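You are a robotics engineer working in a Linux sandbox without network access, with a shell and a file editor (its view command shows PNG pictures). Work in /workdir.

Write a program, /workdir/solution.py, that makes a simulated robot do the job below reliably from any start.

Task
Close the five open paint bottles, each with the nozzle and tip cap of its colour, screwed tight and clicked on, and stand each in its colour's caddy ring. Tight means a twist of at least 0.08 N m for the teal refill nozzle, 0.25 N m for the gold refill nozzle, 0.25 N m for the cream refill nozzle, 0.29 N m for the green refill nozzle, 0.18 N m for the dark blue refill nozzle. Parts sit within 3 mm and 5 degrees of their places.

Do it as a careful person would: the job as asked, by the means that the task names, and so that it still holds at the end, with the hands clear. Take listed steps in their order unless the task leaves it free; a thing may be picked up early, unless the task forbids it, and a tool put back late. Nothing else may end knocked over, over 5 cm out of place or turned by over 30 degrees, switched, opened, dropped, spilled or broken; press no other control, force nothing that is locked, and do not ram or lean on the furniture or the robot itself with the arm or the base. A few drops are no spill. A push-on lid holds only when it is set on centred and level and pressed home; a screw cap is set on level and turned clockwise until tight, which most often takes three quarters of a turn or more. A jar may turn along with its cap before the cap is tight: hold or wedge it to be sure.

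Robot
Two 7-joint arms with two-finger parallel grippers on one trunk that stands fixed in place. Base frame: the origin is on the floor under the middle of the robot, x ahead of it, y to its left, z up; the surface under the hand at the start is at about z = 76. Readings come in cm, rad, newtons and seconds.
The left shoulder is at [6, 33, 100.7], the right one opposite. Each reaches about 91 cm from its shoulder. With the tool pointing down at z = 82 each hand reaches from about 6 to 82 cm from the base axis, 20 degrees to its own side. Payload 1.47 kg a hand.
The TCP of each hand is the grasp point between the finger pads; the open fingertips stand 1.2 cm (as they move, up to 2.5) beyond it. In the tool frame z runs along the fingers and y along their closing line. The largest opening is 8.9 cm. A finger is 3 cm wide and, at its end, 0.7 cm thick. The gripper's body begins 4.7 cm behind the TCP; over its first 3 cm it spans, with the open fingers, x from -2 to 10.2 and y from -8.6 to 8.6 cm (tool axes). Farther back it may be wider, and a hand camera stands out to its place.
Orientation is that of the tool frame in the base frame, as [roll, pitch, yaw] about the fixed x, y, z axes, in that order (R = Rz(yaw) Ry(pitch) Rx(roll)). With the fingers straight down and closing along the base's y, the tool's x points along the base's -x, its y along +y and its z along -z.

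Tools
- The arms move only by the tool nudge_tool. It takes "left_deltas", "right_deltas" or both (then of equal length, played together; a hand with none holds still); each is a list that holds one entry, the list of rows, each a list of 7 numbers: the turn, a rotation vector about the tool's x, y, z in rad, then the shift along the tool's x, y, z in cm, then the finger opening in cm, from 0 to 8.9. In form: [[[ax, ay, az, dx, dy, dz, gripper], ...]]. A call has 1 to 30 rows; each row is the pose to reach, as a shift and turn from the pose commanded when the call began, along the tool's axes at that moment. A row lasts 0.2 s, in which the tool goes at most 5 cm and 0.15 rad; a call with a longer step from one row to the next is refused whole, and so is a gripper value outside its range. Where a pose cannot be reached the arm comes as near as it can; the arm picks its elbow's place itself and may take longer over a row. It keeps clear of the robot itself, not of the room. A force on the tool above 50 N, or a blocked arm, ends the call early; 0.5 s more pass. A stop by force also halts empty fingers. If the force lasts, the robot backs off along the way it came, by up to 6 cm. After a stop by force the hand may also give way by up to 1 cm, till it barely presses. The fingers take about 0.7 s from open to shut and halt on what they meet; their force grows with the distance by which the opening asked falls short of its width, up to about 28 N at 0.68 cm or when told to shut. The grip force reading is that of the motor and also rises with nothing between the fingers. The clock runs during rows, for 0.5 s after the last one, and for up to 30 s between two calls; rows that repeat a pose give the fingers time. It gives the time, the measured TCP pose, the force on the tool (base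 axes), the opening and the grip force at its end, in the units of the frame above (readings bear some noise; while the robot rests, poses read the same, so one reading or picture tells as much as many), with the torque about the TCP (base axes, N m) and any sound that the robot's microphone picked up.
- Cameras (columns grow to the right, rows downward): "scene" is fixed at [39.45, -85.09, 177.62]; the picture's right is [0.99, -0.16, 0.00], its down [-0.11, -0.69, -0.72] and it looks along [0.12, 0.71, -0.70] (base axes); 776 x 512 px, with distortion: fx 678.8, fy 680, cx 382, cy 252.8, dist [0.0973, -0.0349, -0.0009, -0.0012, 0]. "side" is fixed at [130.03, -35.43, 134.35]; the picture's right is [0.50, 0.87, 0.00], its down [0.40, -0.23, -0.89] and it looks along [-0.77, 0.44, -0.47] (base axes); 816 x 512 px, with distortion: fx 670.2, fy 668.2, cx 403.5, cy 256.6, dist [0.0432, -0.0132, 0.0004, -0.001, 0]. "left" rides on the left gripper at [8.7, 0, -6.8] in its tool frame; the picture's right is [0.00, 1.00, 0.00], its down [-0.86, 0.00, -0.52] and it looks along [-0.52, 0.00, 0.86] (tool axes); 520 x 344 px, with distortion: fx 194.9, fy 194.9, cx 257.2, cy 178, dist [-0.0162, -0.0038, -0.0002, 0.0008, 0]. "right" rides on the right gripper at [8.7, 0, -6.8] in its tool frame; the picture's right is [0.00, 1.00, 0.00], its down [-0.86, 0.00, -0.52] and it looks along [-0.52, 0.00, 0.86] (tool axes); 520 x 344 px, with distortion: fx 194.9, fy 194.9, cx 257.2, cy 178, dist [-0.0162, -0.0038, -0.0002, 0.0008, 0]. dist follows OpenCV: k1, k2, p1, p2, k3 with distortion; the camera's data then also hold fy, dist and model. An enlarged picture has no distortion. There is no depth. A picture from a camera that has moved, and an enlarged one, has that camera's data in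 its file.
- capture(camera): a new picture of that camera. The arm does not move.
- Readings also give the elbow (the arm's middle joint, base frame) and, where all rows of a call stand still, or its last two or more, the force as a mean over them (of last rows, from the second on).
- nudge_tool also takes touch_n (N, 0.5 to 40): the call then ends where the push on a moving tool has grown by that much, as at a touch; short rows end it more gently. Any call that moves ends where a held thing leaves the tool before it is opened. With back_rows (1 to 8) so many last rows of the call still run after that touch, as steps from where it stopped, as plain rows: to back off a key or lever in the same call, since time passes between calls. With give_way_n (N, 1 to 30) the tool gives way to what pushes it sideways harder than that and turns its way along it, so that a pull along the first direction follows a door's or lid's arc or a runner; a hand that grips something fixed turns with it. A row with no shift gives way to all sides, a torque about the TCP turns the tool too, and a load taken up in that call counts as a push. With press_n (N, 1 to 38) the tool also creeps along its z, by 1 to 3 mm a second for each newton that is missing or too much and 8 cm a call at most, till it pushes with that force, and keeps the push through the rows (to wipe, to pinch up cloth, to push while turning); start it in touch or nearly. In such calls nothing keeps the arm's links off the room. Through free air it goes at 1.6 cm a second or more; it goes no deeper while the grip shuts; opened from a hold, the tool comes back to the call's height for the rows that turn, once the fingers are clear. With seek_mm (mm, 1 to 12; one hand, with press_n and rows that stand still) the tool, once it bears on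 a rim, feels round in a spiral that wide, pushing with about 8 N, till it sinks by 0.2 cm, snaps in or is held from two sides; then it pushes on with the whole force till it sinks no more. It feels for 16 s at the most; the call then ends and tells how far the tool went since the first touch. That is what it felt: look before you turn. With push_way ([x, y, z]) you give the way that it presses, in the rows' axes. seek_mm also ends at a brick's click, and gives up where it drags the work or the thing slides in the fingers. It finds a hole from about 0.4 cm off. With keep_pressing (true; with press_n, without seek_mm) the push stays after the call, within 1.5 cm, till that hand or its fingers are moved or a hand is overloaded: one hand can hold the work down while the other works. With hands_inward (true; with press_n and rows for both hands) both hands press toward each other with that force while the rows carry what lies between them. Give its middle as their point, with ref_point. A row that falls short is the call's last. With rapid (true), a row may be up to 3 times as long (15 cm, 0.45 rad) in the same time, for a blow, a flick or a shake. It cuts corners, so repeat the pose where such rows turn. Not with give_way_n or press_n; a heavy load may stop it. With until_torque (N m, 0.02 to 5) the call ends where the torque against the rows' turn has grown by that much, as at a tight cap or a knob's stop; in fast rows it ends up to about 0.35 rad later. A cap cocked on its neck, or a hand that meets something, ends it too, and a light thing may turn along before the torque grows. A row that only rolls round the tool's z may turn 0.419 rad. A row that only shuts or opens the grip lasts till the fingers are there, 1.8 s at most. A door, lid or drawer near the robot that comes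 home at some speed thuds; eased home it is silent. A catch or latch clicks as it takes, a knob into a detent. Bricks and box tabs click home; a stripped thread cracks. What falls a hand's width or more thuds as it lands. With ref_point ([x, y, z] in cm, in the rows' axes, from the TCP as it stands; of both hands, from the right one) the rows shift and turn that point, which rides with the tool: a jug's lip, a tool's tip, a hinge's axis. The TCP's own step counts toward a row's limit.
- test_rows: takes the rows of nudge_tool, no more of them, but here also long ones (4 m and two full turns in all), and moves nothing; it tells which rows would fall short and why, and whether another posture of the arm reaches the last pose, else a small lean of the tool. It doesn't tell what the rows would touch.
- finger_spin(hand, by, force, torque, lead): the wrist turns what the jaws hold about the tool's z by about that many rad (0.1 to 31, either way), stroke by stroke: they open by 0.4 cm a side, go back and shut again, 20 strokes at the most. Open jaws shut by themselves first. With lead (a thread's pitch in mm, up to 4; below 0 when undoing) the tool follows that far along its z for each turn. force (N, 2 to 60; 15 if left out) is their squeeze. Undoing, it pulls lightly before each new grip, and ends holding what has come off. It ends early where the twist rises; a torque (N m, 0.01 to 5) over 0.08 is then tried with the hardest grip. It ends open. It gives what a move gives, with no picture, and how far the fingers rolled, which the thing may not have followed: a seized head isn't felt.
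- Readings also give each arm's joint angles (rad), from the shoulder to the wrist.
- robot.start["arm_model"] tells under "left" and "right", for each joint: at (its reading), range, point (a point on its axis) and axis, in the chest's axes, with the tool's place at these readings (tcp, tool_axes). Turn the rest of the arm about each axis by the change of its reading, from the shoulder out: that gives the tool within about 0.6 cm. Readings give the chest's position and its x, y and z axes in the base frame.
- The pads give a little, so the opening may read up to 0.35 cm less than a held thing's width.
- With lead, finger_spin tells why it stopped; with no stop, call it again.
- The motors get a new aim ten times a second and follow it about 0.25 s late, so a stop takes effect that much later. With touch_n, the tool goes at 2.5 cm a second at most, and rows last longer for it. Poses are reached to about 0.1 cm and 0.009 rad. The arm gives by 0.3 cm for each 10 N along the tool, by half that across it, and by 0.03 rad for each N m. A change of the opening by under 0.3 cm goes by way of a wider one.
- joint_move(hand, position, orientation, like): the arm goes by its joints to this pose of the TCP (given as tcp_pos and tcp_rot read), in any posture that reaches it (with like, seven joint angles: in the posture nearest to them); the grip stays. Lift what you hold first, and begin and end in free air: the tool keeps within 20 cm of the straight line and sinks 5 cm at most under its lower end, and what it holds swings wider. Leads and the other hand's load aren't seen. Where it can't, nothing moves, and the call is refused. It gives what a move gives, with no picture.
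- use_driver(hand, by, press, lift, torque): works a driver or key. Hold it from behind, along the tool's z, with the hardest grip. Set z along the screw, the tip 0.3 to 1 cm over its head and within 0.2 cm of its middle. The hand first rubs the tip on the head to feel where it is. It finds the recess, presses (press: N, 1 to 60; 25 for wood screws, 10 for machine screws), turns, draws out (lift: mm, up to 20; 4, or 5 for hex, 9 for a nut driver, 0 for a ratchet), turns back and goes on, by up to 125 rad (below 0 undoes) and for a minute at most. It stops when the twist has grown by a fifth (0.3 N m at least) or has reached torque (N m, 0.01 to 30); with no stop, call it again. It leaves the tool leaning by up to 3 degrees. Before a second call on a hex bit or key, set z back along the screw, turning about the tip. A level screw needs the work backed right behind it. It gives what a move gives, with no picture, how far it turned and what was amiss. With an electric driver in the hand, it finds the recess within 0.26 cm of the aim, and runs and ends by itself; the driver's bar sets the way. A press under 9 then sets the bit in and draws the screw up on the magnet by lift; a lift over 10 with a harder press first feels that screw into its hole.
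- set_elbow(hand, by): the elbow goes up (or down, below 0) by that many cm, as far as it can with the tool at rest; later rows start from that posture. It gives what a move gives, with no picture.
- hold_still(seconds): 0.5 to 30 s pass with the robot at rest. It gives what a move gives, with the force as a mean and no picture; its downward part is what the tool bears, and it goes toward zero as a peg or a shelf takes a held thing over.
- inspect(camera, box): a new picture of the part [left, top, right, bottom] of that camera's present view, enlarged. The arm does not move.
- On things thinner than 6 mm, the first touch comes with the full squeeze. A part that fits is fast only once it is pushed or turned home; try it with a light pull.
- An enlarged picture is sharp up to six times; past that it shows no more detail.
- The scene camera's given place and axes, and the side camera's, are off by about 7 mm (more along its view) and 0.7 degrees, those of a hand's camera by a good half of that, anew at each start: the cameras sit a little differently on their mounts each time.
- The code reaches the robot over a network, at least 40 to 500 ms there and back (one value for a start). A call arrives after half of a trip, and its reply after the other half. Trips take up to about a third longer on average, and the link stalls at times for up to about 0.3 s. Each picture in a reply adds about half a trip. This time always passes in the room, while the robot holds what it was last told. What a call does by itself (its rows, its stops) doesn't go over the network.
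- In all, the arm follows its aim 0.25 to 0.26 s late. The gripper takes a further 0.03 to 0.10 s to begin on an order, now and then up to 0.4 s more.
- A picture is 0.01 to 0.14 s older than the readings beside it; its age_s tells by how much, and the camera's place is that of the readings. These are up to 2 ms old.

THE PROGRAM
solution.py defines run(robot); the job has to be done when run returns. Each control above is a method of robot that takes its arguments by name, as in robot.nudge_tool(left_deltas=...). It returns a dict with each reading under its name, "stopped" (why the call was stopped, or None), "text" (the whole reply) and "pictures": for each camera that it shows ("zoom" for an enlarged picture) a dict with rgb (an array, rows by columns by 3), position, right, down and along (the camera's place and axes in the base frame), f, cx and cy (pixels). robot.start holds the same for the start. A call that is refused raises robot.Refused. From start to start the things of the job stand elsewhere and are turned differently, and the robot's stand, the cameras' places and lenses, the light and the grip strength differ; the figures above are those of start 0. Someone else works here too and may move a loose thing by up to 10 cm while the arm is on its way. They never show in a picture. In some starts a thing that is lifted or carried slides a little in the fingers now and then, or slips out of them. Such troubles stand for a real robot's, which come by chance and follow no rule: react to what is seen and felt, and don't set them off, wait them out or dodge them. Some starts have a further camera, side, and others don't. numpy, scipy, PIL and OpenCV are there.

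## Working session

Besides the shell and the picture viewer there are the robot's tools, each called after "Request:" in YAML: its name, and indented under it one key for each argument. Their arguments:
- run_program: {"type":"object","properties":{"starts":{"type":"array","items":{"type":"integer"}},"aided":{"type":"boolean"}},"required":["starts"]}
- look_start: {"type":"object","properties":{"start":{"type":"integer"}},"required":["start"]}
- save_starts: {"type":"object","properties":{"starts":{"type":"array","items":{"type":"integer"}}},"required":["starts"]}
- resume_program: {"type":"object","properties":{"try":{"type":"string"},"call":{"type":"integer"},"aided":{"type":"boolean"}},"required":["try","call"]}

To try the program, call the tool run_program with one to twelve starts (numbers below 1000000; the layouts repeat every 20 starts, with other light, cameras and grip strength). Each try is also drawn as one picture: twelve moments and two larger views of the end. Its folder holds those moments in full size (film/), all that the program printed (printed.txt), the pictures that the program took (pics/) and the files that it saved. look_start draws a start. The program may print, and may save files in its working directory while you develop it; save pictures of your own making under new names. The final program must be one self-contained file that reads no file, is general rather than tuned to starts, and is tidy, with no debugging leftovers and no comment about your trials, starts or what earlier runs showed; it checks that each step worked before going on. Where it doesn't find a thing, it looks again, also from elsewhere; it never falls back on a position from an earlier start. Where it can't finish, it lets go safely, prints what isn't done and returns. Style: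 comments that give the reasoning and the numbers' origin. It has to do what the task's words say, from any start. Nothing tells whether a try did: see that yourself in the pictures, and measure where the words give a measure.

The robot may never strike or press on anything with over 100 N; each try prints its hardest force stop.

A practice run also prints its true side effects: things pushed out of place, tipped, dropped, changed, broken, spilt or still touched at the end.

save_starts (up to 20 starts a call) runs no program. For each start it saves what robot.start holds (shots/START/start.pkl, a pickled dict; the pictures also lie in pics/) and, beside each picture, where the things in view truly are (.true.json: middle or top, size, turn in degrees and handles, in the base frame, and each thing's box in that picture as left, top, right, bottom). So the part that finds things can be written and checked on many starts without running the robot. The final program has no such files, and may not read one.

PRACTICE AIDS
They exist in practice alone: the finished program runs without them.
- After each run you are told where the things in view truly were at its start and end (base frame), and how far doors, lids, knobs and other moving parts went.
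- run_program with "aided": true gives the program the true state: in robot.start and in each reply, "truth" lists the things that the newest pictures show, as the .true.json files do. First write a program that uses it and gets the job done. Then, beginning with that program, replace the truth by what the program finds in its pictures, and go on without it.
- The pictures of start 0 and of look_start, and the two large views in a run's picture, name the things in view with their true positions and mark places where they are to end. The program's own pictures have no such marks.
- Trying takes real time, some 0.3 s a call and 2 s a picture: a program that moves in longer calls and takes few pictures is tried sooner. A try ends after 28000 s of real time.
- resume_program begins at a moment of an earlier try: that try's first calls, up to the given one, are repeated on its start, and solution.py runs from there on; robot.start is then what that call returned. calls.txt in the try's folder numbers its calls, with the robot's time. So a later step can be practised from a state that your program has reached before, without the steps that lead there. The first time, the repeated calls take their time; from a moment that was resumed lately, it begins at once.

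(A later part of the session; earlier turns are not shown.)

```bash
cd /workdir; cat dev/x_walls.py; cat dev/build.py; cat src/60_plan.py
```

```text
# experiment: on some layouts first lay caps against steps, then do the job
def _against(W, t, box, sgn, along, ang):
    a = box.axes[:, 0]; n = box.axes[:, 1] * np.sign(box.axes[0, 1]) * sgn; X = box.middle + n * box.half[1] + a * along
    ax = np.cos(np.radians(ang)) * a - np.sin(np.radians(ang)) * n; yaw = np.arctan2(ax[1], ax[0])
    d = 1.1 * abs(np.sin(np.radians(ang))) + .61 * abs(np.cos(np.radians(ang))) + .08
    return W.resting(t, X + d * n, yaw)[0]
def _move(job, cap, goals):
    global ease
    e, ease = ease, lambda f: 99
    try: pk = job.planner.pickups(cap)
    finally: ease = e
    for goal in goals:
        if min(o.distance(goal.middle) for o in job.world.loose([cap]) if o.kind != 'ring') < 4: continue
        gs = job.planner.grasps(cap, goal, 2.5, pk)
        if gs:
            g = job.take(gs, cap); job.carry(g.hand, goal, 2.5, g.opening); job.set_down(g.hand, goal, g.opening); job.park(g.hand); _log('SETUP placed', cap, cap.middle, cap.axis); return True
    _log('SETUP no grasp', cap)
_work = Job.work
def _xwork(self):
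    c = [t for t in self.body.state['truth'] if t['name'] == 'bottle caddy'][0]['centre']
    plan = _PLANS.get(tuple(round(x) for x in c[:2]) + tuple(round(x) for x in [t for t in self.body.state['truth'] if t['name'] == 'green refill bottle'][0]['centre'][:2]))
    _log('SETUP', plan)
    if plan:
        self.survey(); W = self.world
        caps = sorted((W.things['cap', c] for c in COLOURS if W.things['cap', c] not in W.lost), key=lambda t: ease(self.planner.pickups(t)))
        for cap, (what, sgn, ang) in zip(caps, plan):
            try:
                if cap.tilt < 30 and not _move(self, cap, [g for yaw in (1.57, 0, -1.57, 3.14) for g in self.planner.free_spots(cap, SPARE_SPOT, yaw)]): continue
                if what == 'flip': _move(self, cap, [g.copy(g.at(2.2), -UP) for g in self.planner.free_spots(cap, SPARE_SPOT)])
                else: _move(self, cap, [_against(W, cap, getattr(W, what), sgn, al, ang + f) for al in (0, 5, -5, 9, -9, 13, -13, 20, -20)[:5 if what == 'strip' else 7 if what == 'base' else 9] for f in (0, 180)])
            except Trouble as e:
                _log('SETUP trouble', e); self.recover()
        for cap in caps: W.lost.add(cap); cap.foot = np.zeros(3); cap.axis = UP
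        _log('SETUP done')
    _work(self)
Job.work = _xwork
# python dev/build.py            -> final program
# python dev/build.py MAXCALLS MAXTROUBLE [extra.py] -> with dev logging
import sys,glob
parts=[open(p).read().rstrip('\n')+'\n' for p in sorted(glob.glob('/workdir/src/*.py'))]
if len(sys.argv)>1:
    parts.append(f'_MAXCALLS, _MAXTROUBLE = {sys.argv[1]}, {sys.argv[2]}\n'+open('/workdir/dev/dbg.py').read())
    parts+=[open(p).read() for p in sys.argv[3:]]
open('/workdir/solution.py','w').write('\n\n'.join(parts))
# ---------------------------------------------------------------- planning

# For each part: the radius where the pads touch, the stretch of the axis they may touch, the heights
# tried for their lowest corner, and how much wider than the part the fingers open.
GRIPS = {'bottle': (2.14, (.3, 9.3), (2.5, 4, 5.5, 7), 2.6),
         'nozzle': (1.28, (.05, 1.35), (-.2, .25, .6), 1.7),
         'cap': (.61, (.05, 2), (.5, .8, 1.2), 1.7)}
# Angles between the tool's axis and the part's that are tried.
LEANS, FINE_LEANS = np.radians([0, 15, 30, 45, 60, 75, 90, 100, 120, 135, 150]), np.radians(np.arange(0, 163, 6))
# A hand takes its last look from this far off, where its camera has the whole part in view.
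STANDOFF = 8.
# The room that the fingers keep from what was measured from close by, and that a hand keeps on its way.
MARGIN, CLEARANCE = .25, 1.5
# An easy grasp costs 1.5 to 3; above this, a finger or a joint has little to spare.
AWKWARD = 4
# How much each joint's motion counts; a roll of the wrist sweeps little room.
JOINT_WEIGHTS = [1, 1, 1, 1, 1, 1, .5]
# The pole in the robot's middle and the columns that its arms stand on.
TRUNK = [upright_box([0, 0], 0, 12, 14, 0, 200)] + [upright_box([6, y], 0, 13, 13, 0, 106) for y in (33, -33)]


def other_hand(hand):
    return HANDS[hand == 'left']


def padded(gap, margin=MARGIN):
    """The gripper's spheres, with a margin for errors; the pads, whose size is best known, need less."""
    balls = gripper_balls(gap)
    balls[:, 3] += margin * np.where(np.arange(len(balls)) < PAD_BALLS, .4, 1)
    return balls


def pad_corners(*gaps):
    return np.array([(x, y * (gap / 2 + .35), fingertip(gap) - z, .1)
                     for gap in gaps for x in (-1.6, 1.6) for y in (-1, 1) for z in (0, 4)])


def tightness(floor, rest):
    """The cost of little room; inf where there is none."""
    return np.where((floor > 0) & (rest > 0), .03 / (np.abs(floor) + .1) + .4 / (np.abs(rest) + .2), np.inf)


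def aim(R, held, goal):
    """The tool pose nearest to R that brings a thing, given in the tool frame, to the pose of `goal`."""
    R = swing(R @ held.axis, goal.axis) @ R
    return goal.foot - R @ held.foot, R


class Sweep:
    """The obstacle that a gripper is while it points down and turns about its axis."""

    def __init__(self, tcp, gap):
        balls = gripper_balls(gap)
        self.tcp, self.section = tcp, Balls(np.c_[norm(balls[:, :2]), 0 * balls[:, 0], -balls[:, 2], balls[:, 3]])

    def bounds(self):
        return self.tcp + 9 * UP, 15.

    def distance(self, X):
        X = X - self.tcp
        return self.section.distance(np.c_[norm(X[:, :2]), 0 * X[:, 0], X[:, 2]])


class Grips:
    """Ways for a thing to lie between the pads: its foot and axis in the tool frame, and their worth."""

    def __init__(self, thing, kind, leans, lows=None, cramped=False):
        radius, band, usual, spare = GRIPS[kind]
        self.width, self.opening, base = 2 * radius, 2 * radius + (1.2 if cramped else spare), thing.parts[kind]
        tip, enough = fingertip(self.width), .25 + .4 * radius
        lows = [low for low in lows or usual if low > 0 or not base]
        if thing.tilt > 30 and not base:
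            # What lies can be gripped from its foot end too, with the pads reaching past the foot.
            lows += list(np.arange(-4.2, min(lows), enough * 7 / len(leans)))
        lean, low, aside = combinations(np.unique([leans, -leans]), lows, np.arange(-3, 3, enough / 4))
        axis = np.c_[np.sin(lean), 0 * lean, -np.cos(lean)]
        lowest = np.min(axis @ pad_corners(self.width)[:, :3].T, 1)
        foot = axis * (lowest - low - base)[:, None] + np.cross([0, -1, 0], axis) * aside[:, None]
        # A grip is worth more the longer the line of contact is and the farther inside the pad it lies.
        X = foot[:, None] + axis[:, None] * (base + np.linspace(*band, 30))[:, None]
        inset = np.minimum(1.6 - np.abs(X[..., 0]), 2 - np.abs(X[..., 2] - tip + 2))
        worth = np.clip(inset / enough, 0, 1).mean(1) * np.ptp(band) / min(np.ptp(band), 2.6)
        keep = np.flatnonzero(worth > (.15 if cramped else .22))
        balls = padded(self.opening)
        keep = keep[np.all(thing.copy(foot[keep, None], axis[keep, None]).distance(balls[:, :3]) > balls[:, 3], 1)]
        self.foot, self.axis, self.lean, self.low = foot[keep], axis[keep], lean[keep], low[keep]
        # A camera that looks along the part's axis sees neither its tilt nor what lies under it.
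        glancing = ramp(norm(np.cross(unit(X[keep, 15] - CAMERA_AT), self.axis)), .5, .25)
        # A cap's foot should stick out to be seen, and a bottle held by its collar has little room to slide.
        drawback = ramp(self.low, .8, .2) if kind == 'cap' else .4 * (kind != thing.kind)
        off_centre = np.abs(X[keep, :, 0]).min(1)
        self.cost = 1.5 * (1 - np.minimum(worth[keep], 1)) + .05 * off_centre + .5 * glancing + drawback

    def select(self, index):
        for name in ('foot', 'axis', 'lean', 'low', 'cost'):
            setattr(self, name, getattr(self, name)[index])

    def thin_out(self, usable):
        """Keep the best usable grip for each lean and height."""
        chosen = {}
        for i in np.argsort(np.where(usable, self.cost, np.inf))[:usable.sum()]:
            chosen.setdefault((self.lean[i], self.low[i]), i)
        self.select(list(chosen.values()))


class Pinches(Grips):
    """Grips on the two ends of a lying cap. What rolls tends to stop against a step, and that leaves
    no room for a finger at its side. One that lies askew there is pinched across its diagonal."""

    def __init__(self, cap):
        # Half-way between its length and its diagonal, which is at 0.5 rad to its axis.
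        self.width, self.opening, radius = 2.35, 3.5, cap.shape.radius
        # `inside` and `low` tell how far the cap's middle lies within the pads' edge and their tips.
        end, skew, edge, inside, self.low = combinations(
            [-1, 1], [-.5, 0, .5], [-1, 1], [-.1, .1, .3, .7, 1.3], [0, .2, .35])
        self.axis, self.lean = end[:, None] * heading(np.pi / 2 + skew), end * np.pi / 2
        middle = np.c_[edge * (1.6 - inside), 0 * end, fingertip(self.width) - self.low]
        self.foot = middle - self.axis * cap.height / 2
        self.cost = 2 + np.abs(skew) - 1.5 * ramp(inside, -radius, radius) * ramp(self.low, -radius, radius)
        self.select((skew == 0) | (np.minimum(inside, self.low + .1) > .2))

    def thin_out(self, usable):
        self.select(usable)


def tool_poses(foot, axis, thing):
    """For things that lie so in the tool frame: the tool's poses, all round `thing`'s axis."""
    level, across = np.cross(UP, thing.axis) + [0, 1e-4, 0], axis[..., 1:2] * [1, 0, 0] + [0, 1, 0]
    R = frame(thing.axis, level) @ rotation(UP * TURNS[:, None]) @ inverse(frame(axis, across))[..., None, :, :]
    return thing.foot - apply(R, foot[..., None, :]), R


class Grasp:
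    """A hand, the thing's pose in its frame, and the tool's axes and the arm's posture at the thing.
    Where it holds a bottle for screwing, `turner` gives the other tool's axes and that arm's posture."""

    def __init__(self, cost, hand, held, grips, R, q, turner=None):
        self.cost, self.hand, self.held, self.R, self.q = cost, hand, held, R, q
        self.width, self.opening, self.turner = grips.width, grips.opening, turner


def ease(pickups):
    """The cost of the easiest of the ways to lift a thing."""
    return min([99] + [cost.min() for _, _, hands in pickups for cost, _ in hands.values()])


def best_first(grasps):
    return sorted((grasp for grasp in grasps if np.isfinite(grasp.cost)), key=lambda grasp: grasp.cost)


class Planner:
    """Chooses grasps, places and paths that are in reach and keep clear of everything known."""

    def __init__(self, body, world):
        self.body, self.world = body, world
        # Chance costs up to this size keep a second attempt from repeating the first.
        self.variety, self.chance = 0., np.random.default_rng(0)

    def arm_room(self, hand, q, without=(), extra=()):
        """The room round the arm's links, and between the hand and the rest of the robot."""
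        arm = self.body.arms[hand]
        balls = arm_balls(arm, q)
        outer = carried(np.array([[0, 0, -2, 5.], [9.3, 0, -8.1, 2.5], [0, 0, -10, 6]]), *arm.forward(q)[:2])
        apart = norm(outer[..., None, :3] - balls[..., None, 5:, :3]) - outer[..., None, 3] - balls[..., None, 5:, 3]
        outer = np.concatenate([outer, balls[..., :5, :]], -2)
        trunk = np.min([box.distance(outer[..., :3]) - outer[..., 3] for box in TRUNK], (0, -1))
        return np.min([*self.world.room(balls, without, extra), trunk, apart.min((-1, -2))], 0) - .8

    def reach(self, hand, p, R, cost, without=(), extra=(), hover=None):
        """Add the strain of the best posture to the cost of each pose; also gives the postures.
        `hover` is the shift to where the hand comes from, which has to be in reach as well."""
        arm = self.body.arms[hand]
        # The wrist, 27 cm behind the TCP, gets no farther than 76 cm from the shoulder.
        some = np.isfinite(cost) & (norm(p - 27 * R[..., 2] - arm.shoulder) < 76)
        total, postures = np.full(cost.shape, np.inf), np.zeros(cost.shape + (7,))
        if some.any():
            q, strain = arm.postures(p[some], R[some])
            found = np.isfinite(strain)
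            if found.any():
                strain[found] += tightness(9, self.arm_room(hand, q[found], without, extra))
            total[some], postures[some] = cost[some] + strain.min(1), q[np.arange(len(q)), strain.argmin(1)]
            if hover is not None:
                q, reached = arm.follow(postures[some], (p + hover)[some][:, None], R[some][:, None])
                total[some] += np.where(reached, arm.stretch(q[:, 0]), np.inf)
        return total + self.variety * self.chance.random(total.shape), postures

    def fits(self, balls, p, R, without):
        """Whether these spheres of the tool are free at each pose; it must not point upward."""
        fit = (R[..., 2, 2] < .3) & (p[..., 2] + np.min(R[..., 2, :] @ balls[:, :3].T - balls[:, 3], -1) > TABLE)
        fit[fit] = np.minimum(*self.world.room(carried(balls, p[fit], R[fit]), without)) > 0
        return fit

    def access(self, p, R, width, opening, lift, without, extra=(), margin=MARGIN):
        """The cost of gripping at these poses: coming in open along the tool's axis, and lifting."""
        cost, some = np.full(p.shape[:-1], np.inf), self.fits(pad_corners(width, opening), p, R, without)
        if some.any():
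            p, R = p[some][:, None], R[some][:, None]
            P = np.concatenate([p - np.outer([0, .2, .5, 1], STANDOFF) * R[..., 2], p + lift * UP], 1)
            floor, rest = self.world.room(carried(padded(opening, margin), P, R), without, extra)
            # A steep tool is stiffer toward the table and keeps the wrist away from other things.
            cost[some] = tightness(floor.min(1), rest.min(1)) + .25 * np.arccos(-R[:, 0, 2, 2].clip(-1, 1)) ** 2
        return cost

    def pickups(self, thing, extra=()):
        """The ways to lift a thing. For each part that can be gripped: the grips, the tool's axes for
        each grip and each turn round the thing, and for each hand the costs and postures of these.
        Where none is easy, more grips are tried, with a slim margin and hardly any room to rise."""
        found = []
        for leans, lift, margin in ((LEANS, 1.2, MARGIN), (FINE_LEANS, .3, .08)):
            cramped = margin < MARGIN
            choices = [Grips(thing, kind, leans, cramped=cramped)
                       for kind in thing.parts if kind == thing.kind or kind == 'nozzle']
            if cramped and thing.kind == 'cap' and thing.tilt > 30:
                choices.append(Pinches(thing))
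            for grips in choices:
                size, poses = (grips.width, grips.opening), tool_poses(grips.foot, grips.axis, thing)
                fit = self.fits(pad_corners(*size), *poses, [thing])
                if cramped:
                    fit[fit] = self.fits(padded(grips.opening, margin + .1), *(a[fit] for a in poses), [thing])
< truncated lines 264-266 >
...poses(grips.foot, grips.axis, thing)
                    cost = grips.cost[:, None] + self.access(p, R, *size, lift, [thing], extra, margin) + .5 * cramped
                    found.append((grips, R, {hand: self.reach(hand, p, R, cost, [thing], extra, -STANDOFF * R[..., 2])
                                             for hand in HANDS}))
            if ease(found) < AWKWARD - 1:
                break
        return found

    def grasps(self, thing, goal, lift, pickups=None):
        """Grasps with which one hand can both take a thing and bring it to the goal, best first."""
        found = []
        for grips, R, hands in self.pickups(thing) if pickups is None else pickups:
            index = np.flatnonzero(np.any([np.isfinite(cost).any(1) for cost, _ in hands.values()], 0))
            if not len(index):
                continue
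            poses = tool_poses(grips.foot[index], grips.axis[index], goal)
            access = self.access(*poses, grips.width, grips.opening, lift, [thing])
            for hand, (start, q0) in hands.items():
                start, q0 = start[index], q0[index]
                end = np.where(np.isfinite(start).any(1, keepdims=True), access, np.inf)
                end, q1 = self.reach(hand, *poses, end, [thing], hover=lift * UP)
                # Postures that are close together make for a short and simple carry.
                apart = norm((q0[:, :, None] - q1[:, None]) * JOINT_WEIGHTS)
                cost = start + np.min(end[:, None] + .3 * apart, 2)
                for i, j in zip(*np.unravel_index(np.argsort(cost, None)[:12], cost.shape)):
                    held = thing.copy(grips.foot[index[i]], grips.axis[index[i]])
                    found.append(Grasp(cost[i, j], hand, held, grips, R[index[i], j], q0[i, j]))
        return best_first(found)

    def deliveries(self, hand, goal, lift, opening):
        """Tool poses and postures that bring what the hand holds to the goal, best first."""
        held = self.body.load[hand]
        p, R = tool_poses(held.foot, held.axis, goal)
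        cost, q = self.reach(hand, p, R, self.access(p, R, self.body.gap(hand), opening, lift, ()), hover=lift * UP)
        cost += .3 * norm((q - self.body.posture(hand)) * JOINT_WEIGHTS)
        return [(p[i], R[i], q[i]) for i in np.argsort(cost)[:np.isfinite(cost).sum()]]

    def vises(self, bottle, without):
        """Grasps that hold a standing bottle by its side while the other hand turns above it, best first."""
        grips = Grips(bottle, 'bottle', np.radians([45, 52, 60, 68, 78, 84, 90]), (1.5, 2.2, 2.9, 3.6, 4.3, 5, 6))
        grips.thin_out(grips.cost < 1)
        # The turning hand's TCP ends 13.8 cm over the bottle's foot, and its fingers open to 4.3 cm.
        found, sweep = [], Sweep(bottle.at(13.8), 4.3)
        # There is little room between the table and the turning hand, and it is the same all round.
        balls = carried(padded(grips.opening), *(pose[:, 0] for pose in tool_poses(grips.foot, grips.axis, bottle)))
        room = sweep.distance(balls[..., :3].reshape(-1, 3)).reshape(balls.shape[:2])
        room = np.minimum(room, balls[..., 2] - bottle.foot[2])
        grips.select(np.argsort(grips.cost + tightness(9, np.min(room - balls[..., 3], 1)))[:10])
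        p, R = tool_poses(grips.foot, grips.axis, bottle)
        above = tool_axes(TURNS, 0.)
        turning = carried(padded(4.), bottle.at(14.) + 0 * above[:, 0], above)
        cost = tightness(9, self.world.room(turning, without)[1].min())
        access = cost + self.access(p, R, grips.width, grips.opening, 0, without, [sweep])
        for hand in HANDS:
            turner = other_hand(hand)
            strain, q = self.reach(turner, bottle.at(20.) + 0 * above[:, 0], above, np.zeros(len(above)), without)
            k = np.argmin(strain + np.abs(q[:, 6] + .6 * self.body.arms[turner].side))
            if np.isfinite(strain[k]):
                arm = Balls(arm_balls(self.body.arms[turner], q[k]) + [0, 0, -3, 3])
                cost, postures = self.reach(hand, p, R, access + strain[k] + grips.cost[:, None], without, [sweep, arm])
                for i, j in zip(*np.unravel_index(np.argsort(cost, None)[:8], cost.shape)):
                    held = bottle.copy(grips.foot[i], grips.axis[i])
                    found.append(Grasp(cost[i, j], hand, held, grips, R[i, j], postures[i, j], (above[k], q[k])))
        return best_first(found)

    def free_spots(self, thing, near, yaw=None):
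        """Poses on the mat with room all round, standing or lying toward `yaw`; best first and 6 cm apart."""
        world, pose = self.world, self.world.resting(thing, self.world.mat.middle, yaw)[-1]
        # Both hands reach this part of the table from above.
        X = np.column_stack(combinations(np.arange(34, 70), np.arange(-35, 36), world.mat.top))
        ends = X[:, None] + np.outer([-.5, 0, .5], pose.axis * [1, 1, 0] * thing.height)
        edge = np.min([box.inset(ends) * (1 if box is world.mat else -1) for box in world.floors], (0, 2))
        # Low things are less in the way than bottles.
        others = world.loose([thing])
        room = np.min([other.distance(ends + 2 * UP) + 3 * (other.height < 5) for other in others], (0, 2))
        free = (edge > 3.5) & (room > 6.5)
        X = X[free][np.argsort((.2 * norm(X[:, :2] - near) - np.minimum(room, 12))[free])]
        spots = []
        while len(X) and len(spots) < 3:
            spots.append(world.resting(thing, X[0], yaw)[-1])
            X = X[norm(X - X[0]) > 6]
        return spots

    def obstacles(self, hand):
        """The other arm as it stands, with what it carries."""
        other = other_hand(hand)
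        gripper, arm = self.body.balls(other)
        return [Balls(gripper), Balls(arm + [0, 0, 0, 1])] + ([self.body.held(other)] if self.body.load[other] else [])

    def lookouts(self, hand, X):
        """Tool poses and postures from which the hand's camera sees the points X well, best first."""
        centre, obstacles = X.mean(0), self.obstacles(hand)
        yaw, dip, distance, roll, off = combinations(
            TURNS, np.radians([5, 15, 30, 45]), [24, 32], [0, np.pi], np.radians([0, 25]))
        # The camera sees freely from along the tool's axis to some 35 degrees toward the fingers.
        R = tool_axes(yaw, np.pi / 2 - dip + off * np.cos(roll), roll)
        eye = centre - distance[:, None] * (heading(yaw) * np.cos(dip)[:, None] - UP * np.sin(dip)[:, None])
        p = eye - R @ CAMERA_AT
        gripper, arm = self.body.balls(other_hand(hand))
        blocking = np.r_[gripper, arm, self.world.balls()]
        blocking = blocking[np.all(cdist(blocking[:, :3], X) > blocking[:, 3:], 1)]
        unseen = hidden(eye, X, blocking)
        for wall in self.world.walls + self.body.pads(other_hand(hand)):
            unseen |= wall.hides(eye[:, None], X)
        # The working hand's own camera gives no depth, and hardly shows a tilt in the plane of its pads.
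        (tcp, axes), sides = self.body.pose(other_hand(hand)), unit(eye - centre)
        alike = 2 * (sides @ unit(tcp + axes @ CAMERA_AT - centre)) ** 2 - 1.5 * np.abs(sides @ axes[:, 1])
        balls = carried(padded(self.body.gap(hand)), p, R)
        low = np.maximum(TABLE + 17 - np.min(balls[..., 2] - balls[..., 3], -1), 0)
        cost = (6 * unseen.mean(1) + alike + distance / 20 + dip + low / 8
                + tightness(*(room - 2 for room in self.world.room(balls, (), obstacles))))
        cost, q = self.reach(hand, p, R, cost, (), obstacles)
        return [(p[i], R[i], q[i]) for i in np.argsort(cost)[:np.isfinite(cost).sum()]]

    def room_along(self, hand, q, P, R):
        """The room to spare at each pose, for the arm, the gripper and its load."""
        load, obstacles = self.body.load[hand], self.obstacles(hand)
        balls = np.r_[padded(self.body.gap(hand)), load.balls() if load else NO_BALLS]
        return np.min([*self.world.room(carried(balls, P, R), (), obstacles), self.arm_room(hand, q, (), obstacles)], 0)

    def route(self, hand, p1, R1, q1, ahead, clearance):
        """Legs that take the hand to a pose from which it can go on through the poses `ahead`, or None.
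        A leg is (p, R, long way round, None) for a straight move or (p, R, False, q) for a joint move.
        The hand goes up, across and down. A stretched arm has to draw in to rise, and the way
        in between two bottles of the caddy is from the front."""
        (p0, _), shoulder = self.body.pose(hand), self.body.arms[hand].shoulder
        pulls = [[0 * UP, 10 * unit((shoulder - p) * [1, 1, 0]), [-8, 0, 0]] for p in (p0, p1)]
        heights = [0, 12, 18, 24, 30, 38]
        if self.body.load[hand]:
            # A load may also make for the mat's middle line, and has finer heights to choose from.
            mat, heights = self.world.mat, [0, 9, 13, 17, 21, 25, 30, 38]
            for p, shifts in zip((p0, p1), pulls):
                shifts.insert(1, mat.axes[:, 1] * np.clip((mat.middle - p) @ mat.axes[:, 1], -10, 10))
        pulls, task = np.array(pulls), (hand, p1, R1, q1, ahead, clearance)
        return self.best_route(*task, heights, *pulls[:, :-1]) or self.best_route(*task, [0, 15, 21, 27, 34], *pulls)

    def hazard(self, hand, P, R):
        """The cost of what a fall might do along each way. It grows with the load's height, most of
        all within 10 cm of the mat's edge, from where it could roll off the table."""
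        load, mat = self.body.load[hand], self.world.mat
        if not load:
            return 0
        balls = carried(load.balls(), P, R)
        X, height = balls[..., :3].mean(-2), np.min(balls[..., 2] - balls[..., 3], -1) - TABLE
        danger = height * (1 + 3 * ramp(mat.inset(X), 10, 0))
        # 40 cm at a height of 10 cm over the middle of the mat count as much as a detour of that length.
        return np.sum(danger[:, 1:] * norm(np.diff(X, axis=1)), 1) / 400

    def best_route(self, hand, p1, R1, q1, ahead, clearance, heights, pulls0, pulls1):
        """The best route among those at these heights, with these sideways shifts at its two ends."""
        arm, load = self.body.arms[hand], self.body.load[hand]
        (p0, R0), q0, axis = self.body.pose(hand), self.body.posture(hand), load.axis if load else UP
        ahead = ahead or (p1[None], R1[None])
        q1, reached = arm.follow(q1, p1[None], R1[None])
        if not reached:
            return None
        q1 = q1[0]
        # The way need not have more room than its ends have.
        ends = self.room_along(hand, np.array([q0, q1]), np.array([p0, p1]), np.array([R0, R1]))
        need = min(clearance, ends.min() - .15)

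        z, i, j, long = combinations(heights, range(len(pulls0)), range(len(pulls1)), [0, 1])
        a, b = (p + UP * np.maximum(TABLE + z - p[2], 0)[:, None] for p in (p0, p1))
        a, b = a + pulls0[i], b + pulls1[j]
        Ra, Rb, few = np.tile(R0, (len(a), 1, 1)), np.tile(R1, (len(a), 1, 1)), np.linspace(0, 1, 6)[1:]
        rise, fall = between(p0 + 0 * a, Ra, a, Ra, few), between(b, Rb, p1 + 0 * b, Rb, few)
        across = between(a, Ra, b, Rb, np.linspace(0, 1, 21)[1:], axis, long)
        length = (norm(a - p0) + norm(b - a) + norm(p1 - b)) / 40 + .1 * (norm(a - p0) > 0) + .1 * (norm(p1 - b) > 0)

        def judge(q, P, R, ok):
            """Add the cost of little room and of the last posture to the ways that are still possible."""
            onward, goes = arm.follow(q[:, -1], *ahead)
            cost, ok = np.full(len(q), np.inf), ok & goes
            if ok.any():
                room = self.room_along(hand, q[ok], P[ok], R[ok])
                free = (room.min(1) > need) & (self.arm_room(hand, onward[ok], (), self.obstacles(hand)).min(1) > -.3)
                cost[ok] = (arm.strain(q[ok, -1]) + arm.strain(onward[ok, -1]) + arm.stretch(q[ok]).max(1)
                            + np.mean(3 - room.clip(0, 3), 1) + self.hazard(hand, P[ok], R[ok])
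                            + np.where(free, 0, np.inf))
            return cost

        P, R = (np.concatenate(parts, 1) for parts in zip(rise, across, fall))
        q, ok = arm.follow(q0 + 0 * a[:, :1], P, R)
        straight = length + .5 * long + judge(q, P, R, ok)

        # A joint move is fast and its path is not known exactly, so it stays above the open bottles.
        q_rise, rises = arm.follow(q0 + 0 * a[:, :1], *rise)
        q_fall, falls = arm.follow(q1 + 0 * a[:, :1], *between(p1 + 0 * b, Rb, b, Rb, few))
        qa, qb = q_rise[:, -1], q_fall[:, -1]
        q = np.concatenate([q_rise, qa[:, None] + np.linspace(0, 1, 25)[:, None] * (qb - qa)[:, None],
                            q_fall[:, -2::-1], np.tile(q1, (len(a), 1, 1))], 1)
        P, R = arm.forward(q)[:2]
        outline = np.r_[gripper_balls(self.body.gap(hand)), load.balls() if load else NO_BALLS]
        bottom = np.min(carried(outline, P[:, 5:30], R[:, 5:30]) @ [0, 0, 1, -1], (1, 2))
        length += (norm(np.diff(P[:, 5:30], axis=1)).sum(1) - norm(b - a)) / 40
        ok = rises & falls & (long == 0) & (bottom > TABLE + 15)
        # What is carried swings wide in a joint move, so that is the last choice for it.
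        jointed = length + (3 if load else .3) + judge(q, P, R, ok)

        cost = np.array([straight, jointed])
        by_joints, k = np.unravel_index(cost.argmin(), cost.shape)
        if np.isinf(cost.min()):
            return None
        return ([(a[k], R0, False, None)] * bool(norm(a[k] - p0) > .5)
                + [(b[k], R1, bool(long[k]), qb[k] if by_joints else None)]
                + [(p1, R1, False, None)] * bool(norm(b[k] - p1) > 0))

    def headroom(self, hand):
        """How far the hand can rise: from 3 mm up to 1.2 cm, which lifts a part over the mat's edge."""
        (p, R), lifts = self.body.pose(hand), np.linspace(0, 1.2, 5)
        room = self.world.room(carried(padded(self.body.gap(hand)), p + np.outer(lifts, UP), R))[1]
        return max(.3, lifts[np.minimum.accumulate(room) >= min(room[0], 0)].max())

    def way_out(self, hand):
        """The shift that takes the hand out of a tight place: back along its axis, or up, or between."""
        (p, R), q = self.body.pose(hand), self.body.posture(hand)
        ways = unit([-R[:, 2], UP, UP - R[:, 2], -R[:, 2] * [1, 1, 0] + .05 * UP])
        lengths = np.arange(0, 12.1, 1.5)
        P, axes = p + ways[:, None] * lengths[:, None], np.tile(R, (len(ways), len(lengths), 1, 1))
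        arm = self.body.arms[hand]
        path, _ = arm.follow(q + 0 * ways[:, :1], P, axes)
        room = self.room_along(hand, path, P, axes)
        reached = (norm(arm.forward(path)[0] - P) < .15) & (path[..., 3] > min(.5, q[3] - .01))
        safe = np.minimum.accumulate(np.where(reached, room, -9), 1)
        score = np.minimum(room, 2) - .03 * lengths + 8 * np.minimum(safe - min(room[0, 0], .2), 0)
        score[0] += .05
        i, j = np.unravel_index(score[:, 1:].argmax(), score[:, 1:].shape)
        return ways[i] * lengths[j + 1]
```

```bash
cd /workdir; cat src/70_job.py
```

```text
# ---------------------------------------------------------------- the job

# Bottles are put down near the first spot, where one arm comes in easily from the side and the other from
# above; small parts near the second, out of their way.
WORK_SPOT, SPARE_SPOT = np.array([52, 10]), np.array([52, -15])
# How far (cm) off the middle each part still finds its way on or in, and the force that then feels it down.
PLAY = {'nozzle': (.16, 3), 'cap': (.28, 3), 'bottle': (.3, 7)}
# How often a colour may go wrong before it is given up.
SETBACKS = 10


class Job:
    """The steps of the job, each with its check, and the way back from any that fails."""

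    def __init__(self, robot):
        self.body, self.world = Body(robot), World()
        self.eyes, self.planner = Eyes(self.body, self.world), Planner(self.body, self.world)
        self.surveys = 0

    def travel(self, hand, p, R, q, ahead=None, clearance=CLEARANCE):
        """Take a hand to a pose; returns whether there was a way. Where the arm does not follow the
        plan, it is planned anew from where it has got to."""
        for _ in range(2):
            legs = self.planner.route(hand, p, R, q, ahead, clearance)
            try:
                for position, axes, long, posture in legs or []:
                    if posture is None:
                        self.body.slide(hand, position, axes, long)
                    else:
                        self.body.swing(hand, position, axes, posture)
                return legs is not None
            except NoWay:
                continue
        return False

    def park(self, hand):
        """Take an empty hand up beside its shoulder, out of the other's way."""
        arm = self.body.arms[hand]
        p, R = np.array([24., 44 * arm.side, TABLE + 36]), tool_axes(.3 * arm.side, 0.)
        q, strain = arm.postures(p, R)
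        q = q[strain.argmin()]
        if norm(self.body.pose(hand)[0] - p) > 2 and not (self.surveys and self.travel(hand, p, R, q)):
            now = self.body.pose(hand)[0]
            if now[2] < TABLE + 30:
                self.body.slide(hand, np.r_[now[:2] + .15 * (arm.shoulder - now)[:2], TABLE + 30], touch_n=8)
        if norm(self.body.posture(hand) - q) > .3:
            self.body.swing(hand, p, R, q)

    def survey(self):
        """Look over the whole table; each time from slightly different places."""
        views, triples = [], []
        for hand in HANDS:
            self.park(hand)
        for hand in HANDS:
            more = self.eyes.tour(hand, 2.5 * heading(2.4 * self.surveys) * (self.surveys > 0))
            views, triples = views + more[0], triples + more[1]
            self.park(hand)
        # Each find is checked from close by before it is touched, so later surveys may be less strict.
        self.eyes.locate(views, triples, max(.3, LIKELY - .05 * self.surveys))
        self.surveys += 1

    def watch(self, hand, X):
        """Bring the hand's camera to where it sees the points X; returns whether that could be done."""
        return any(self.travel(hand, *lookout) for lookout in self.planner.lookouts(hand, X)[:8])

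    def clasp(self, grasps, thing):
        """Close a hand on a thing with the first of the grasps that it can get to, and return that."""
        body = self.body
        for grasp in grasps[:12]:
            hand, (p, R) = grasp.hand, aim(grasp.R, grasp.held, thing)
            if abs(body.opening[hand] - grasp.opening) > .01:
                body.fingers(hand, grasp.opening)
            hover = p - STANDOFF * R[:, 2]
            if self.travel(hand, hover, R, grasp.q, between(hover, R, p, R, [.3, .6, 1])):
                break
        else:
            raise NoWay(f'there is no way to the {thing}')
        self.eyes.check(thing, hand)
        p, R = aim(R, grasp.held, thing)
        body.slide(hand, p - (STANDOFF - 1) * R[:, 2], R)
        self.close_in(hand, p, R, grasp.width, thing)
        return grasp

    def close_in(self, hand, p, R, width, thing):
        """Feel the way to a grasp, and shut the fingers on a part of that width."""
        body = self.body
        if body.slide(hand, p, R, step=.6, touch_n=4) and norm(body.pose(hand)[0] - p) > .6:
            raise Trouble(f'the fingers met something on their way to the {thing}')
        body.fingers(hand, 0)
        # The pads give by up to 0.35 cm.
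        if not -.45 < body.gap(hand) - width < .25:
            self.world.ghosts.append((thing, thing.middle))
            raise Trouble(f'the fingers did not close on the {thing}')

    def take(self, grasps, thing):
        """Pick a thing up and see how it lies in the fingers."""
        body = self.body
        grasp = self.clasp(grasps, thing)
        hand = grasp.hand
        p, R = body.pose(hand)
        # Along their closing line, the pads have brought it to where it was meant to be.
        thing.foot = np.where([1, 0, 1], (thing.foot - p) @ R, grasp.held.foot)
        thing.axis = unit(np.where([1, 0, 1], thing.axis @ R, grasp.held.axis))
        thing.hand, body.load[hand] = hand, thing
        thing.gripped = thing.copy()
        body.shift(hand, self.planner.headroom(hand) * UP, step=.4)
        self.back_out(hand)
        self.eyes.check(thing, hand)
        return grasp

    def back_out(self, hand):
        if self.body.shift(hand, self.planner.way_out(hand), step=.8, touch_n=8):
            raise Trouble(f'the {hand} hand caught on something')

    def let_go(self, hand, opening):
        """Open the fingers, and note where the load stands."""
        load = self.body.load[hand]
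        if load:
            self.world.put(load, self.body.held(hand))
            self.body.load[hand] = None
        self.body.fingers(hand, opening)

    def carry(self, hand, goal, height, opening, clearance=CLEARANCE):
        """Bring the load to `height` over its goal."""
        for p, R, q in self.planner.deliveries(hand, goal, height, opening)[:10]:
            if self.travel(hand, p + height * UP, R, q, between(p + height * UP, R, p, R, [.5, 1]), clearance):
                return
        raise NoWay(f'there is no way to carry the {goal} on')

    def lower(self, hand, depth, force, step=.12):
        """Go straight down till the push has grown by `force`; the default step gives 6 mm a second."""
        down = -self.body.pose(hand)[1][2]
        depths = np.linspace(0, depth, min(int(depth / step) + 2, 31))[1:]
        return self.body.rows(hand, np.outer(depths, np.r_[0, 0, 0, down]), touch_n=force)

    def set_down(self, hand, goal, opening):
        """Stand or lay the load on the mat under it. If it has slid in the fingers, it touches early or late."""
        body, thing = self.body, self.body.load[hand]
        self.eyes.check(thing, hand)
        p, R = aim(body.pose(hand)[1], thing, goal)
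        early = body.slide(hand, p + .8 * UP, R, step=.4, touch_n=4)
        if not (early or any(self.lower(hand, 2, 2.5) for _ in range(2))):
            raise Trouble(f'the {thing} did not come down on the mat')
        self.let_go(hand, opening)
        self.world.put(thing, goal.copy(np.r_[thing.foot[:2], goal.foot[2]]))
        self.back_out(hand)
        self.eyes.check(thing, hand)

    def resting_places(self, thing, near):
        """Poses at free spots of the mat: upright ones first, then, for what lies, lying ones."""
        x, y, _ = thing.axis
        for yaw in [None] + [np.arctan2(y, x) + turn for turn in (0, 1, -1, np.pi) if thing.tilt > 30]:
            yield from self.planner.free_spots(thing, near, yaw)

    def shift(self, thing):
        """Move a thing to a free spot on the mat, upright if one grasp allows that."""
        pickups = self.planner.pickups(thing)
        for goal in self.resting_places(thing, WORK_SPOT if thing.kind == 'bottle' else SPARE_SPOT):
            grasps = self.planner.grasps(thing, goal, 2.5, pickups)
            if grasps and (goal.tilt > 1 or list(thing.parts) != ['bottle'] or self.planner.vises(goal, [thing])):
                grasp = self.take(grasps, thing)
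                self.carry(grasp.hand, goal, 2.5, grasp.opening)
                self.set_down(grasp.hand, goal, grasp.opening)
                return self.park(grasp.hand)
        self.world.ghosts.append((thing, thing.middle))
        raise NoWay(f'the {thing} cannot be moved')

    def stand(self, bottle):
        """Stand a bottle on the mat; one that lies awkwardly is first laid where there is room."""
        for _ in range(2):
            self.shift(bottle)
            if bottle.tilt < 1:
                return
        raise NoWay(f'the {bottle} cannot be stood up')

    def line_up(self, hand, cameras, miss):
        """Bring the load to 4 mm over its seat's rim, as the cameras see it, and aside by `miss`."""
        body, thing, views = self.body, self.body.load[hand], []
        depth = SEATS[thing.kind][1]
        for attempt in range(4):
            onto, goal = self.world.seat(thing)
            balls = np.r_[body.held(hand).balls(), onto.balls()]
            near = balls[norm(balls[:, :3] - goal.at(depth)) < (13 if thing.kind == 'bottle' else 7)]
            views = [self.eyes.zoom(camera, near) for camera in cameras] + views[:len(cameras)]
            self.eyes.measure([thing, onto], views)
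            p, R = aim(body.commanded[hand][1], thing, self.world.seat(thing)[1])
            off = norm((p + miss - body.commanded[hand][0])[:2])
            body.slide(hand, p + miss + (depth + .4) * UP, R, step=.5)
            if attempt and off < .15:
                break

    def insert(self, hand, cameras):
        """Lower the load on to its seat. While it lands on the rim, line it up again; from the
        third time on, the pictures are doubted and it is tried a little to each side."""
        body, thing = self.body, self.body.load[hand]
        depth, (play, force) = SEATS[thing.kind][1], PLAY[thing.kind]
        for miss in [0 * UP, 0 * UP, *play * heading(np.pi * np.array([0, 1, .5, 1.5]))]:
            self.line_up(hand, cameras, miss)
            if depth < 2 or not self.lower(hand, depth - .6, force, .25):
                self.lower(hand, min(depth, 1.6) + 1, force)
            height = body.held(hand).foot[2] - self.world.seat(thing)[1].foot[2]
            if height < .35:
                return
            body.shift(hand, (depth + 2 - height) * UP, step=.4)
        raise Trouble(f'the {thing} will not go on')

    def fit_on(self, thing):
        """Set a nozzle on its bottle, press a cap on its nozzle, or stand a bottle in its ring."""
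        body, world = self.body, self.world
        (onto, goal), depth = world.seat(thing), SEATS[thing.kind][1]
        grasps = self.planner.grasps(thing, goal, depth + 2)
        if not grasps:
            self.shift(thing)
            grasps = self.planner.grasps(thing, goal, depth + 2)
        grasp = self.take(grasps, thing)
        hand, other = grasp.hand, other_hand(grasp.hand)
        self.carry(hand, goal, depth + 2, grasp.opening)
        marks = np.r_[goal.at([depth - 1, depth]), body.held(hand).at([0., .4])]
        cameras = [hand] + [other] * self.watch(other, marks)
        self.insert(hand, cameras)
        snapped = thing.kind == 'cap' and self.press(hand, (9, 13))
        self.let_go(hand, grasp.opening)
        world.put(thing, world.seat(thing)[1])
        if snapped:
            world.join(onto, thing, SEATS['cap'][0])
        self.back_out(hand)
        if not snapped:
            self.eyes.check(thing, *cameras)
            if not world.seated(thing):
                # The two may have been nudged together.
                self.eyes.check(onto, *cameras)
        for camera in cameras:
            self.park(camera)
        if not (snapped or world.seated(thing)):
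            raise Trouble(f'the {thing} does not sit right')

    def press(self, hand, forces):
        """Push a cap down with these forces in turn; returns whether it is on. It is heard to snap on at
        about 10 N; one that bears twice that without a sound was on already."""
        body, clicks = self.body, self.body.clicks
        for force in forces:
            # Arm and pads give by up to 0.9 mm for each newton.
            borne = self.lower(hand, .4 + .09 * force, force, .08)
            if body.clicks > clicks:
                break
        push = body.read(hand, 'contact_force')[2]
        if not borne and push > 3:
            body.shift(hand, .05 * push * UP, step=.2)
        return body.clicks > clicks or borne and force > 20

    def press_again(self, cap):
        """Press a cap that may sit loose on its nozzle, in a fresh grip. A bare nozzle can look much
        like a capped one, but the fingers tell: its tip is less than half as thick."""
        bottle, goal = self.world.seat(cap)
        self.world.put(cap, goal)
        grasp = self.clasp(self.planner.grasps(cap, cap, 0), cap)
        snapped = self.press(grasp.hand, (10, 15, 22))
        self.let_go(grasp.hand, grasp.opening)
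        if not snapped:
            raise Trouble(f'the {cap} did not click on')
        self.world.join(bottle, cap, SEATS['cap'][0])
        self.back_out(grasp.hand)
        self.park(grasp.hand)

    def wind_back(self, hand):
        """Roll the wrist anticlockwise to 0.6 rad short of its end."""
        self.body.roll(hand, self.body.arms[hand].side * self.body.posture(hand)[6] - 2.45, .35)

    def tighten(self, hand, least, zero):
        """Turn on in small steps; returns whether the twist got safely over `least`. Single readings
        scatter by up to 0.1 N m, and the pads slip at 0.4 to 0.55 N m, before the thread takes harm."""
        twists = []
        for _ in range(16):
            self.body.roll(hand, .05, .03)
            twists.append(abs(self.body.read(hand, 'torque')[2] - zero))
            if min(([0] + twists)[-2:]) > 1.15 * least + .08:
                return True
        return np.mean(twists[-8:]) > 1.1 * least

    def screw(self, bottle, nozzle):
        """One hand holds the bottle; the other turns the nozzle tight from above, stroke by stroke."""
        body, eyes = self.body, self.eyes
        vise = self.clasp(self.planner.vises(bottle, [bottle, nozzle]), bottle)
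        hand, (R, q), width = other_hand(vise.hand), vise.turner, 2 * GRIPS['nozzle'][0]
        # The fingertips end 3 mm over the collar's lower edge.
        grip, hover = fingertip(width) + .3, 6 * UP
        body.fingers(hand, width + 1.7)
        p = nozzle.foot + grip * UP
        if not self.travel(hand, p + hover, R, q, between(p + hover, R, p, R, [.5, 1])):
            raise Trouble(f'there is no way to the {nozzle}')

        def look_round(turn):
            """Measure the nozzle from two sides, before and after a turn of the wrist."""
            views = [eyes.zoom(hand, nozzle.balls())]
            turn()
            views.append(eyes.zoom(hand, nozzle.balls()))
            eyes.measure([nozzle], views)
            if norm((nozzle.foot - bottle.foot)[:2]) < 1:
                self.world.put(bottle, self.world.anchored(bottle.copy(np.r_[nozzle.foot[:2], bottle.foot[2]])))

        look_round(lambda: self.wind_back(hand))
        if not self.world.seated(nozzle):
            raise Trouble(f'the {nozzle} does not sit level')
        R = body.pose(hand)[1]
        R, zero = swing(R[:, 2], -bottle.axis) @ R, body.read(hand, 'torque')[2]
        self.close_in(hand, nozzle.at(.7) + (grip - .7) * bottle.axis, R, width, nozzle)
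        # From set on to tight takes about 9 rad; the wrist gives 5 a stroke. A light push keeps the
        # nozzle on its thread, and a twist of 0.06 N m, twice the sensor's noise, marks the thread's end.
        turned = 0
        for _ in range(6):
            wrist = body.arms[hand].side * body.posture(hand)[6]
            ended = body.roll(hand, min(2.3 + wrist, 4.8), .25, press_n=4, until_torque=.06)
            turned += wrist - body.arms[hand].side * body.posture(hand)[6]
            tight = ended and self.tighten(hand, TIGHT[nozzle.colour], zero)
            body.fingers(hand, width + 1.1)
            if tight:
                break
            self.wind_back(hand)
            body.fingers(hand, 0)
        else:
            raise Trouble(f'the {nozzle} does not get tight')
        body.shift(hand, hover)
        nozzle.foot = bottle.at(SCREWED)
        look_round(lambda: body.roll(hand, np.sign(body.arms[hand].side * body.posture(hand)[6]) * 2.2, .35))
        # A jammed nozzle stands 4 mm too high. One that has run down the whole thread gets the benefit of the doubt.
        if norm(nozzle.foot - bottle.at(SCREWED)) > (.5 if turned > 7.5 else .3):
            raise Trouble(f'the {nozzle} is not screwed home')
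        self.world.join(bottle, nozzle, SCREWED)
        self.park(hand)
        self.let_go(vise.hand, vise.opening)
        self.back_out(vise.hand)
        self.park(vise.hand)

    def do(self, colour):
        """Close one bottle and stand it in its ring, going on from wherever it has got to."""
        world = self.world
        bottle, nozzle, cap, ring = (world.things.get((kind, colour)) for kind in ('bottle', 'nozzle', 'cap', 'ring'))
        for thing in world.lost.intersection([bottle, nozzle, ring]):
            raise Trouble(f'the {thing} has not been found')
        if nozzle:
            if not world.seated(nozzle):
                vises = self.planner.vises(bottle, [bottle]) if world.steady(bottle) else []
                if not vises or vises[0].cost > AWKWARD:
                    self.stand(bottle)
                self.fit_on(nozzle)
            self.screw(bottle, nozzle)
        if cap:
            if not (world.steady(bottle) or world.seated(cap)):
                self.stand(bottle)
            if not (cap in world.lost or world.seated(cap)):
                self.fit_on(cap)
            if 'cap' not in bottle.parts:
                self.press_again(cap)
        self.make_room(world.seat(bottle)[1])
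        self.fit_on(bottle)

    def make_room(self, bottle):
        """Fetch out the parts that will be hard to get at once this bottle stands in its ring."""
        for thing in self.world.loose():
            if (thing.kind != 'ring' and thing.colour != bottle.colour and bottle.distance(thing.middle) < 20
                    and not self.world.seated(thing)):
                later = ease(self.planner.pickups(thing, [bottle]))
                if later > AWKWARD - 1 and later > ease(self.planner.pickups(thing)) + .5:
                    with suppress(NoWay):
                        self.shift(thing)
                    self.recover()

    def done(self, colour):
        bottle = self.world.things['bottle', colour]
        return len(bottle.parts) == 3 and self.world.seated(bottle)

    def recover(self):
        """Put down what is carried, let go of what is held, and take both hands clear, the higher first."""
        body = self.body
        for hand in sorted(HANDS, key=lambda hand: (bool(body.load[hand]), -body.pose(hand)[0][2])):
            for step in (self.rescue, self.rescue, self.empty, self.withdraw):
                try:
                    step(hand)
                except Exception as trouble:
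                    print(f'While clearing up, {trouble}.')

    def rescue(self, hand):
        """Put the load down at a free spot, by a narrow way if there is no other. If it has slid up
        between the fingers, these touch first."""
        body = self.body
        if not body.load[hand] or body.gap(hand) < .4:
            return
        opening = min(body.gap(hand) + 1.8, WIDE_OPEN)
        self.back_out(hand)
        self.eyes.check(body.load[hand], hand)
        goals = list(self.resting_places(body.held(hand), body.pose(hand)[0][:2]))
        for clearance, rise, goal in product((CLEARANCE, MARGIN), (0, .7, 2.5), goals):
            try:
                self.carry(hand, goal.copy(goal.foot + rise * UP), 4, opening, clearance)
            except NoWay:
                continue
            return self.set_down(hand, goal, opening)

    def empty(self, hand):
        """Open a shut hand. A load that is still in it is first lowered on to whatever is under it."""
        body, load = self.body, self.body.load[hand]
        with suppress(Trouble):
            while load and body.gap(hand) > .4 and body.pose(hand)[0][2] > TABLE + 2:
                if self.lower(hand, 6, 3, .3):
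                    break
        if load or not body.opening[hand]:
            self.let_go(hand, min(body.gap(hand) + 1.7, WIDE_OPEN))
        if load:
            self.world.lost.add(load)

    def withdraw(self, hand):
        if self.surveys and self.body.pose(hand)[0][2] < TABLE + 30:
            with suppress(Trouble):
                self.back_out(hand)
        self.park(hand)

    def review(self):
        """A last look along the caddy: each bottle that was stood in it must still be there."""
        bottles = [self.world.things['bottle', colour] for colour in filter(self.done, COLOURS)]
        # The gaps between them show only from the front, where no bottle hides another.
        gap = self.world.base.axes[:, 0] * RING_PITCH / 2
        marks = np.concatenate([bottle.at([6., 15.]) + side * gap for bottle in bottles for side in (-1, 1)])
        for hand in HANDS if marks[:, 1].mean() > 0 else HANDS[::-1]:
            if self.watch(hand, marks):
                for bottle in bottles:
                    # One camera tells that a bottle is there, but its distance only to about 1 cm.
                    place = bottle.copy()
                    self.eyes.check(bottle, hand)
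                    self.world.put(bottle, place)
                return self.park(hand)

    def work(self):
        """Do the colours one by one. After trouble, look again and go on, up to SETBACKS times a colour."""
        setbacks, stale = dict.fromkeys(COLOURS, 0), True
        while colours := [colour for colour in COLOURS if not self.done(colour) and setbacks[colour] < SETBACKS]:
            colour = colours[0]
            try:
                if stale:
                    self.survey()
                colour = min(colours, key=lambda colour: 40 * setbacks[colour] + self.effort(colour))
                self.planner.variety = min(.6 * setbacks[colour], 2)
                if not self.done(colour):
                    self.do(colour)
                if colours == [colour] and self.done(colour):
                    self.review()
                stale = False
            except Exception as trouble:
                print(f'{colour}: {trouble}.')
                setbacks[colour] += 1
                # A way that is blocked twice may be blocked by a phantom, which a new survey clears.
                stale = setbacks[colour] > 1 if isinstance(trouble, NoWay) else not isinstance(trouble, Reversed)
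                self.recover()

    def effort(self, colour):
        """Bottles near the work spot go first, which clears the way for those behind them, and the
        view for things that have not been found."""
        bottle = self.world.things['bottle', colour]
        missing = any(thing.colour == colour for thing in self.world.lost)
        return norm(bottle.foot[:2] - WORK_SPOT) - 50 * (len(bottle.parts) > 1) + 150 * missing

    def report(self):
        """Say what is not done. A nozzle or cap that is fast on its bottle is no longer a thing of its own."""
        faults = {'nozzle': 'is not screwed on', 'cap': 'is not clicked on', 'bottle': 'is not in its ring'}
        left = [f'the {thing} {faults[thing.kind]}' for thing in self.world.things.values()
                if thing.kind in faults and not (thing.kind == 'bottle' and self.world.seated(thing))]
        print('Not done: ' + '; '.join(left) + '.' if left else 'All five bottles are closed and in their rings.')


def run(robot):
    """Do the job; whatever happens, end with empty hands, clear of the table, and say what is left."""
    job = Job(robot)
    try:
        job.work()
    finally:
        job.recover()
        job.report()
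```

```bash
cd /workdir; cat dev/tr.sh; cat dev/mt.py | head -30; for d in runs/020_*; do echo "== $d"; cat $d/printed.txt | cut -c1-200| tail -15; done
```

```text
#!/bin/bash
# dev/tr.sh RUN N [before] : the lines before the Nth TROUBLE
f=/workdir/runs/$1/log.txt; n=$(grep -n TROUBLE $f | sed -n "$2p" | cut -d: -f1); b=${3:-25}
sed -n "$((n-b>0?n-b:1)),$((n+${4:-0}))p" $f | sed 's/array//g; s/  */ /g; s/\[ /[/g; s/ \]/]/g; s/nudge //; s/\([^0-9]\)0\.\([0-9]\)/\1.\2/g; s/stopped in row [0-9]* ([a-z ]*): the force on the tool changed.*/TOUCH/' | cut -c1-${W:-200}
# python dev/mt.py RUNDIR n1 n2 ... : tile measure overlays, 3 pictures a row
import sys,cv2,numpy as np
ims=[]
for n in sys.argv[2:]:
    im=cv2.imread(f'/workdir/runs/{sys.argv[1]}/m/{int(n):03d}.jpg')
    for k in range(im.shape[1]//520):
        t=im[:,520*k:520*k+520].copy(); cv2.putText(t,n,(5,20),0,.7,(0,255,255),2); ims.append(t)
while len(ims)%3: ims.append(0*ims[0])
cv2.imwrite('/tmp/mt.png',np.vstack([np.hstack(ims[i:i+3]) for i in range(0,len(ims),3)]))
== runs/020_start503
All five bottles are closed and in their rings.
calls 810 real 2538 cpu 149
== runs/020_start510
dark blue: the dark blue cap is the other way round.
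gold: the gold nozzle slipped in the fingers.
cream: the fingers did not close on the cream nozzle.
All five bottles are closed and in their rings.
calls 973 real 3122 cpu 304
== runs/020_start515
All five bottles are closed and in their rings.
calls 748 real 2450 cpu 119
== runs/020_start516
green: the green nozzle is not where it should be.
cream: the cream bottle is not where it should be.
green: there is no way to carry the green bottle on.
All five bottles are closed and in their rings.
calls 1077 real 3686 cpu 247
== runs/020_start600
All five bottles are closed and in their rings.
calls 851 real 3059 cpu 240
== runs/020_start605
teal: the teal cap slipped in the fingers.
cream: the cream nozzle will not go on.
gold: the gold nozzle slipped in the fingers.
gold: there is no way to carry the gold nozzle on.
All five bottles are closed and in their rings.
calls 1363 real 3962 cpu 451
== runs/020_start609
dark blue: the fingers did not close on the dark blue nozzle.
teal: the teal cap slipped in the fingers.
cream: the cream nozzle slipped in the fingers.
All five bottles are closed and in their rings.
calls 1151 real 3882 cpu 480
== runs/020_start611
All five bottles are closed and in their rings.
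calls 828 real 3237 cpu 235
== runs/020_start619
green: the green nozzle slipped in the fingers.
cream: the fingers did not close on the cream cap.
All five bottles are closed and in their rings.
calls 1068 real 3532 cpu 286
```

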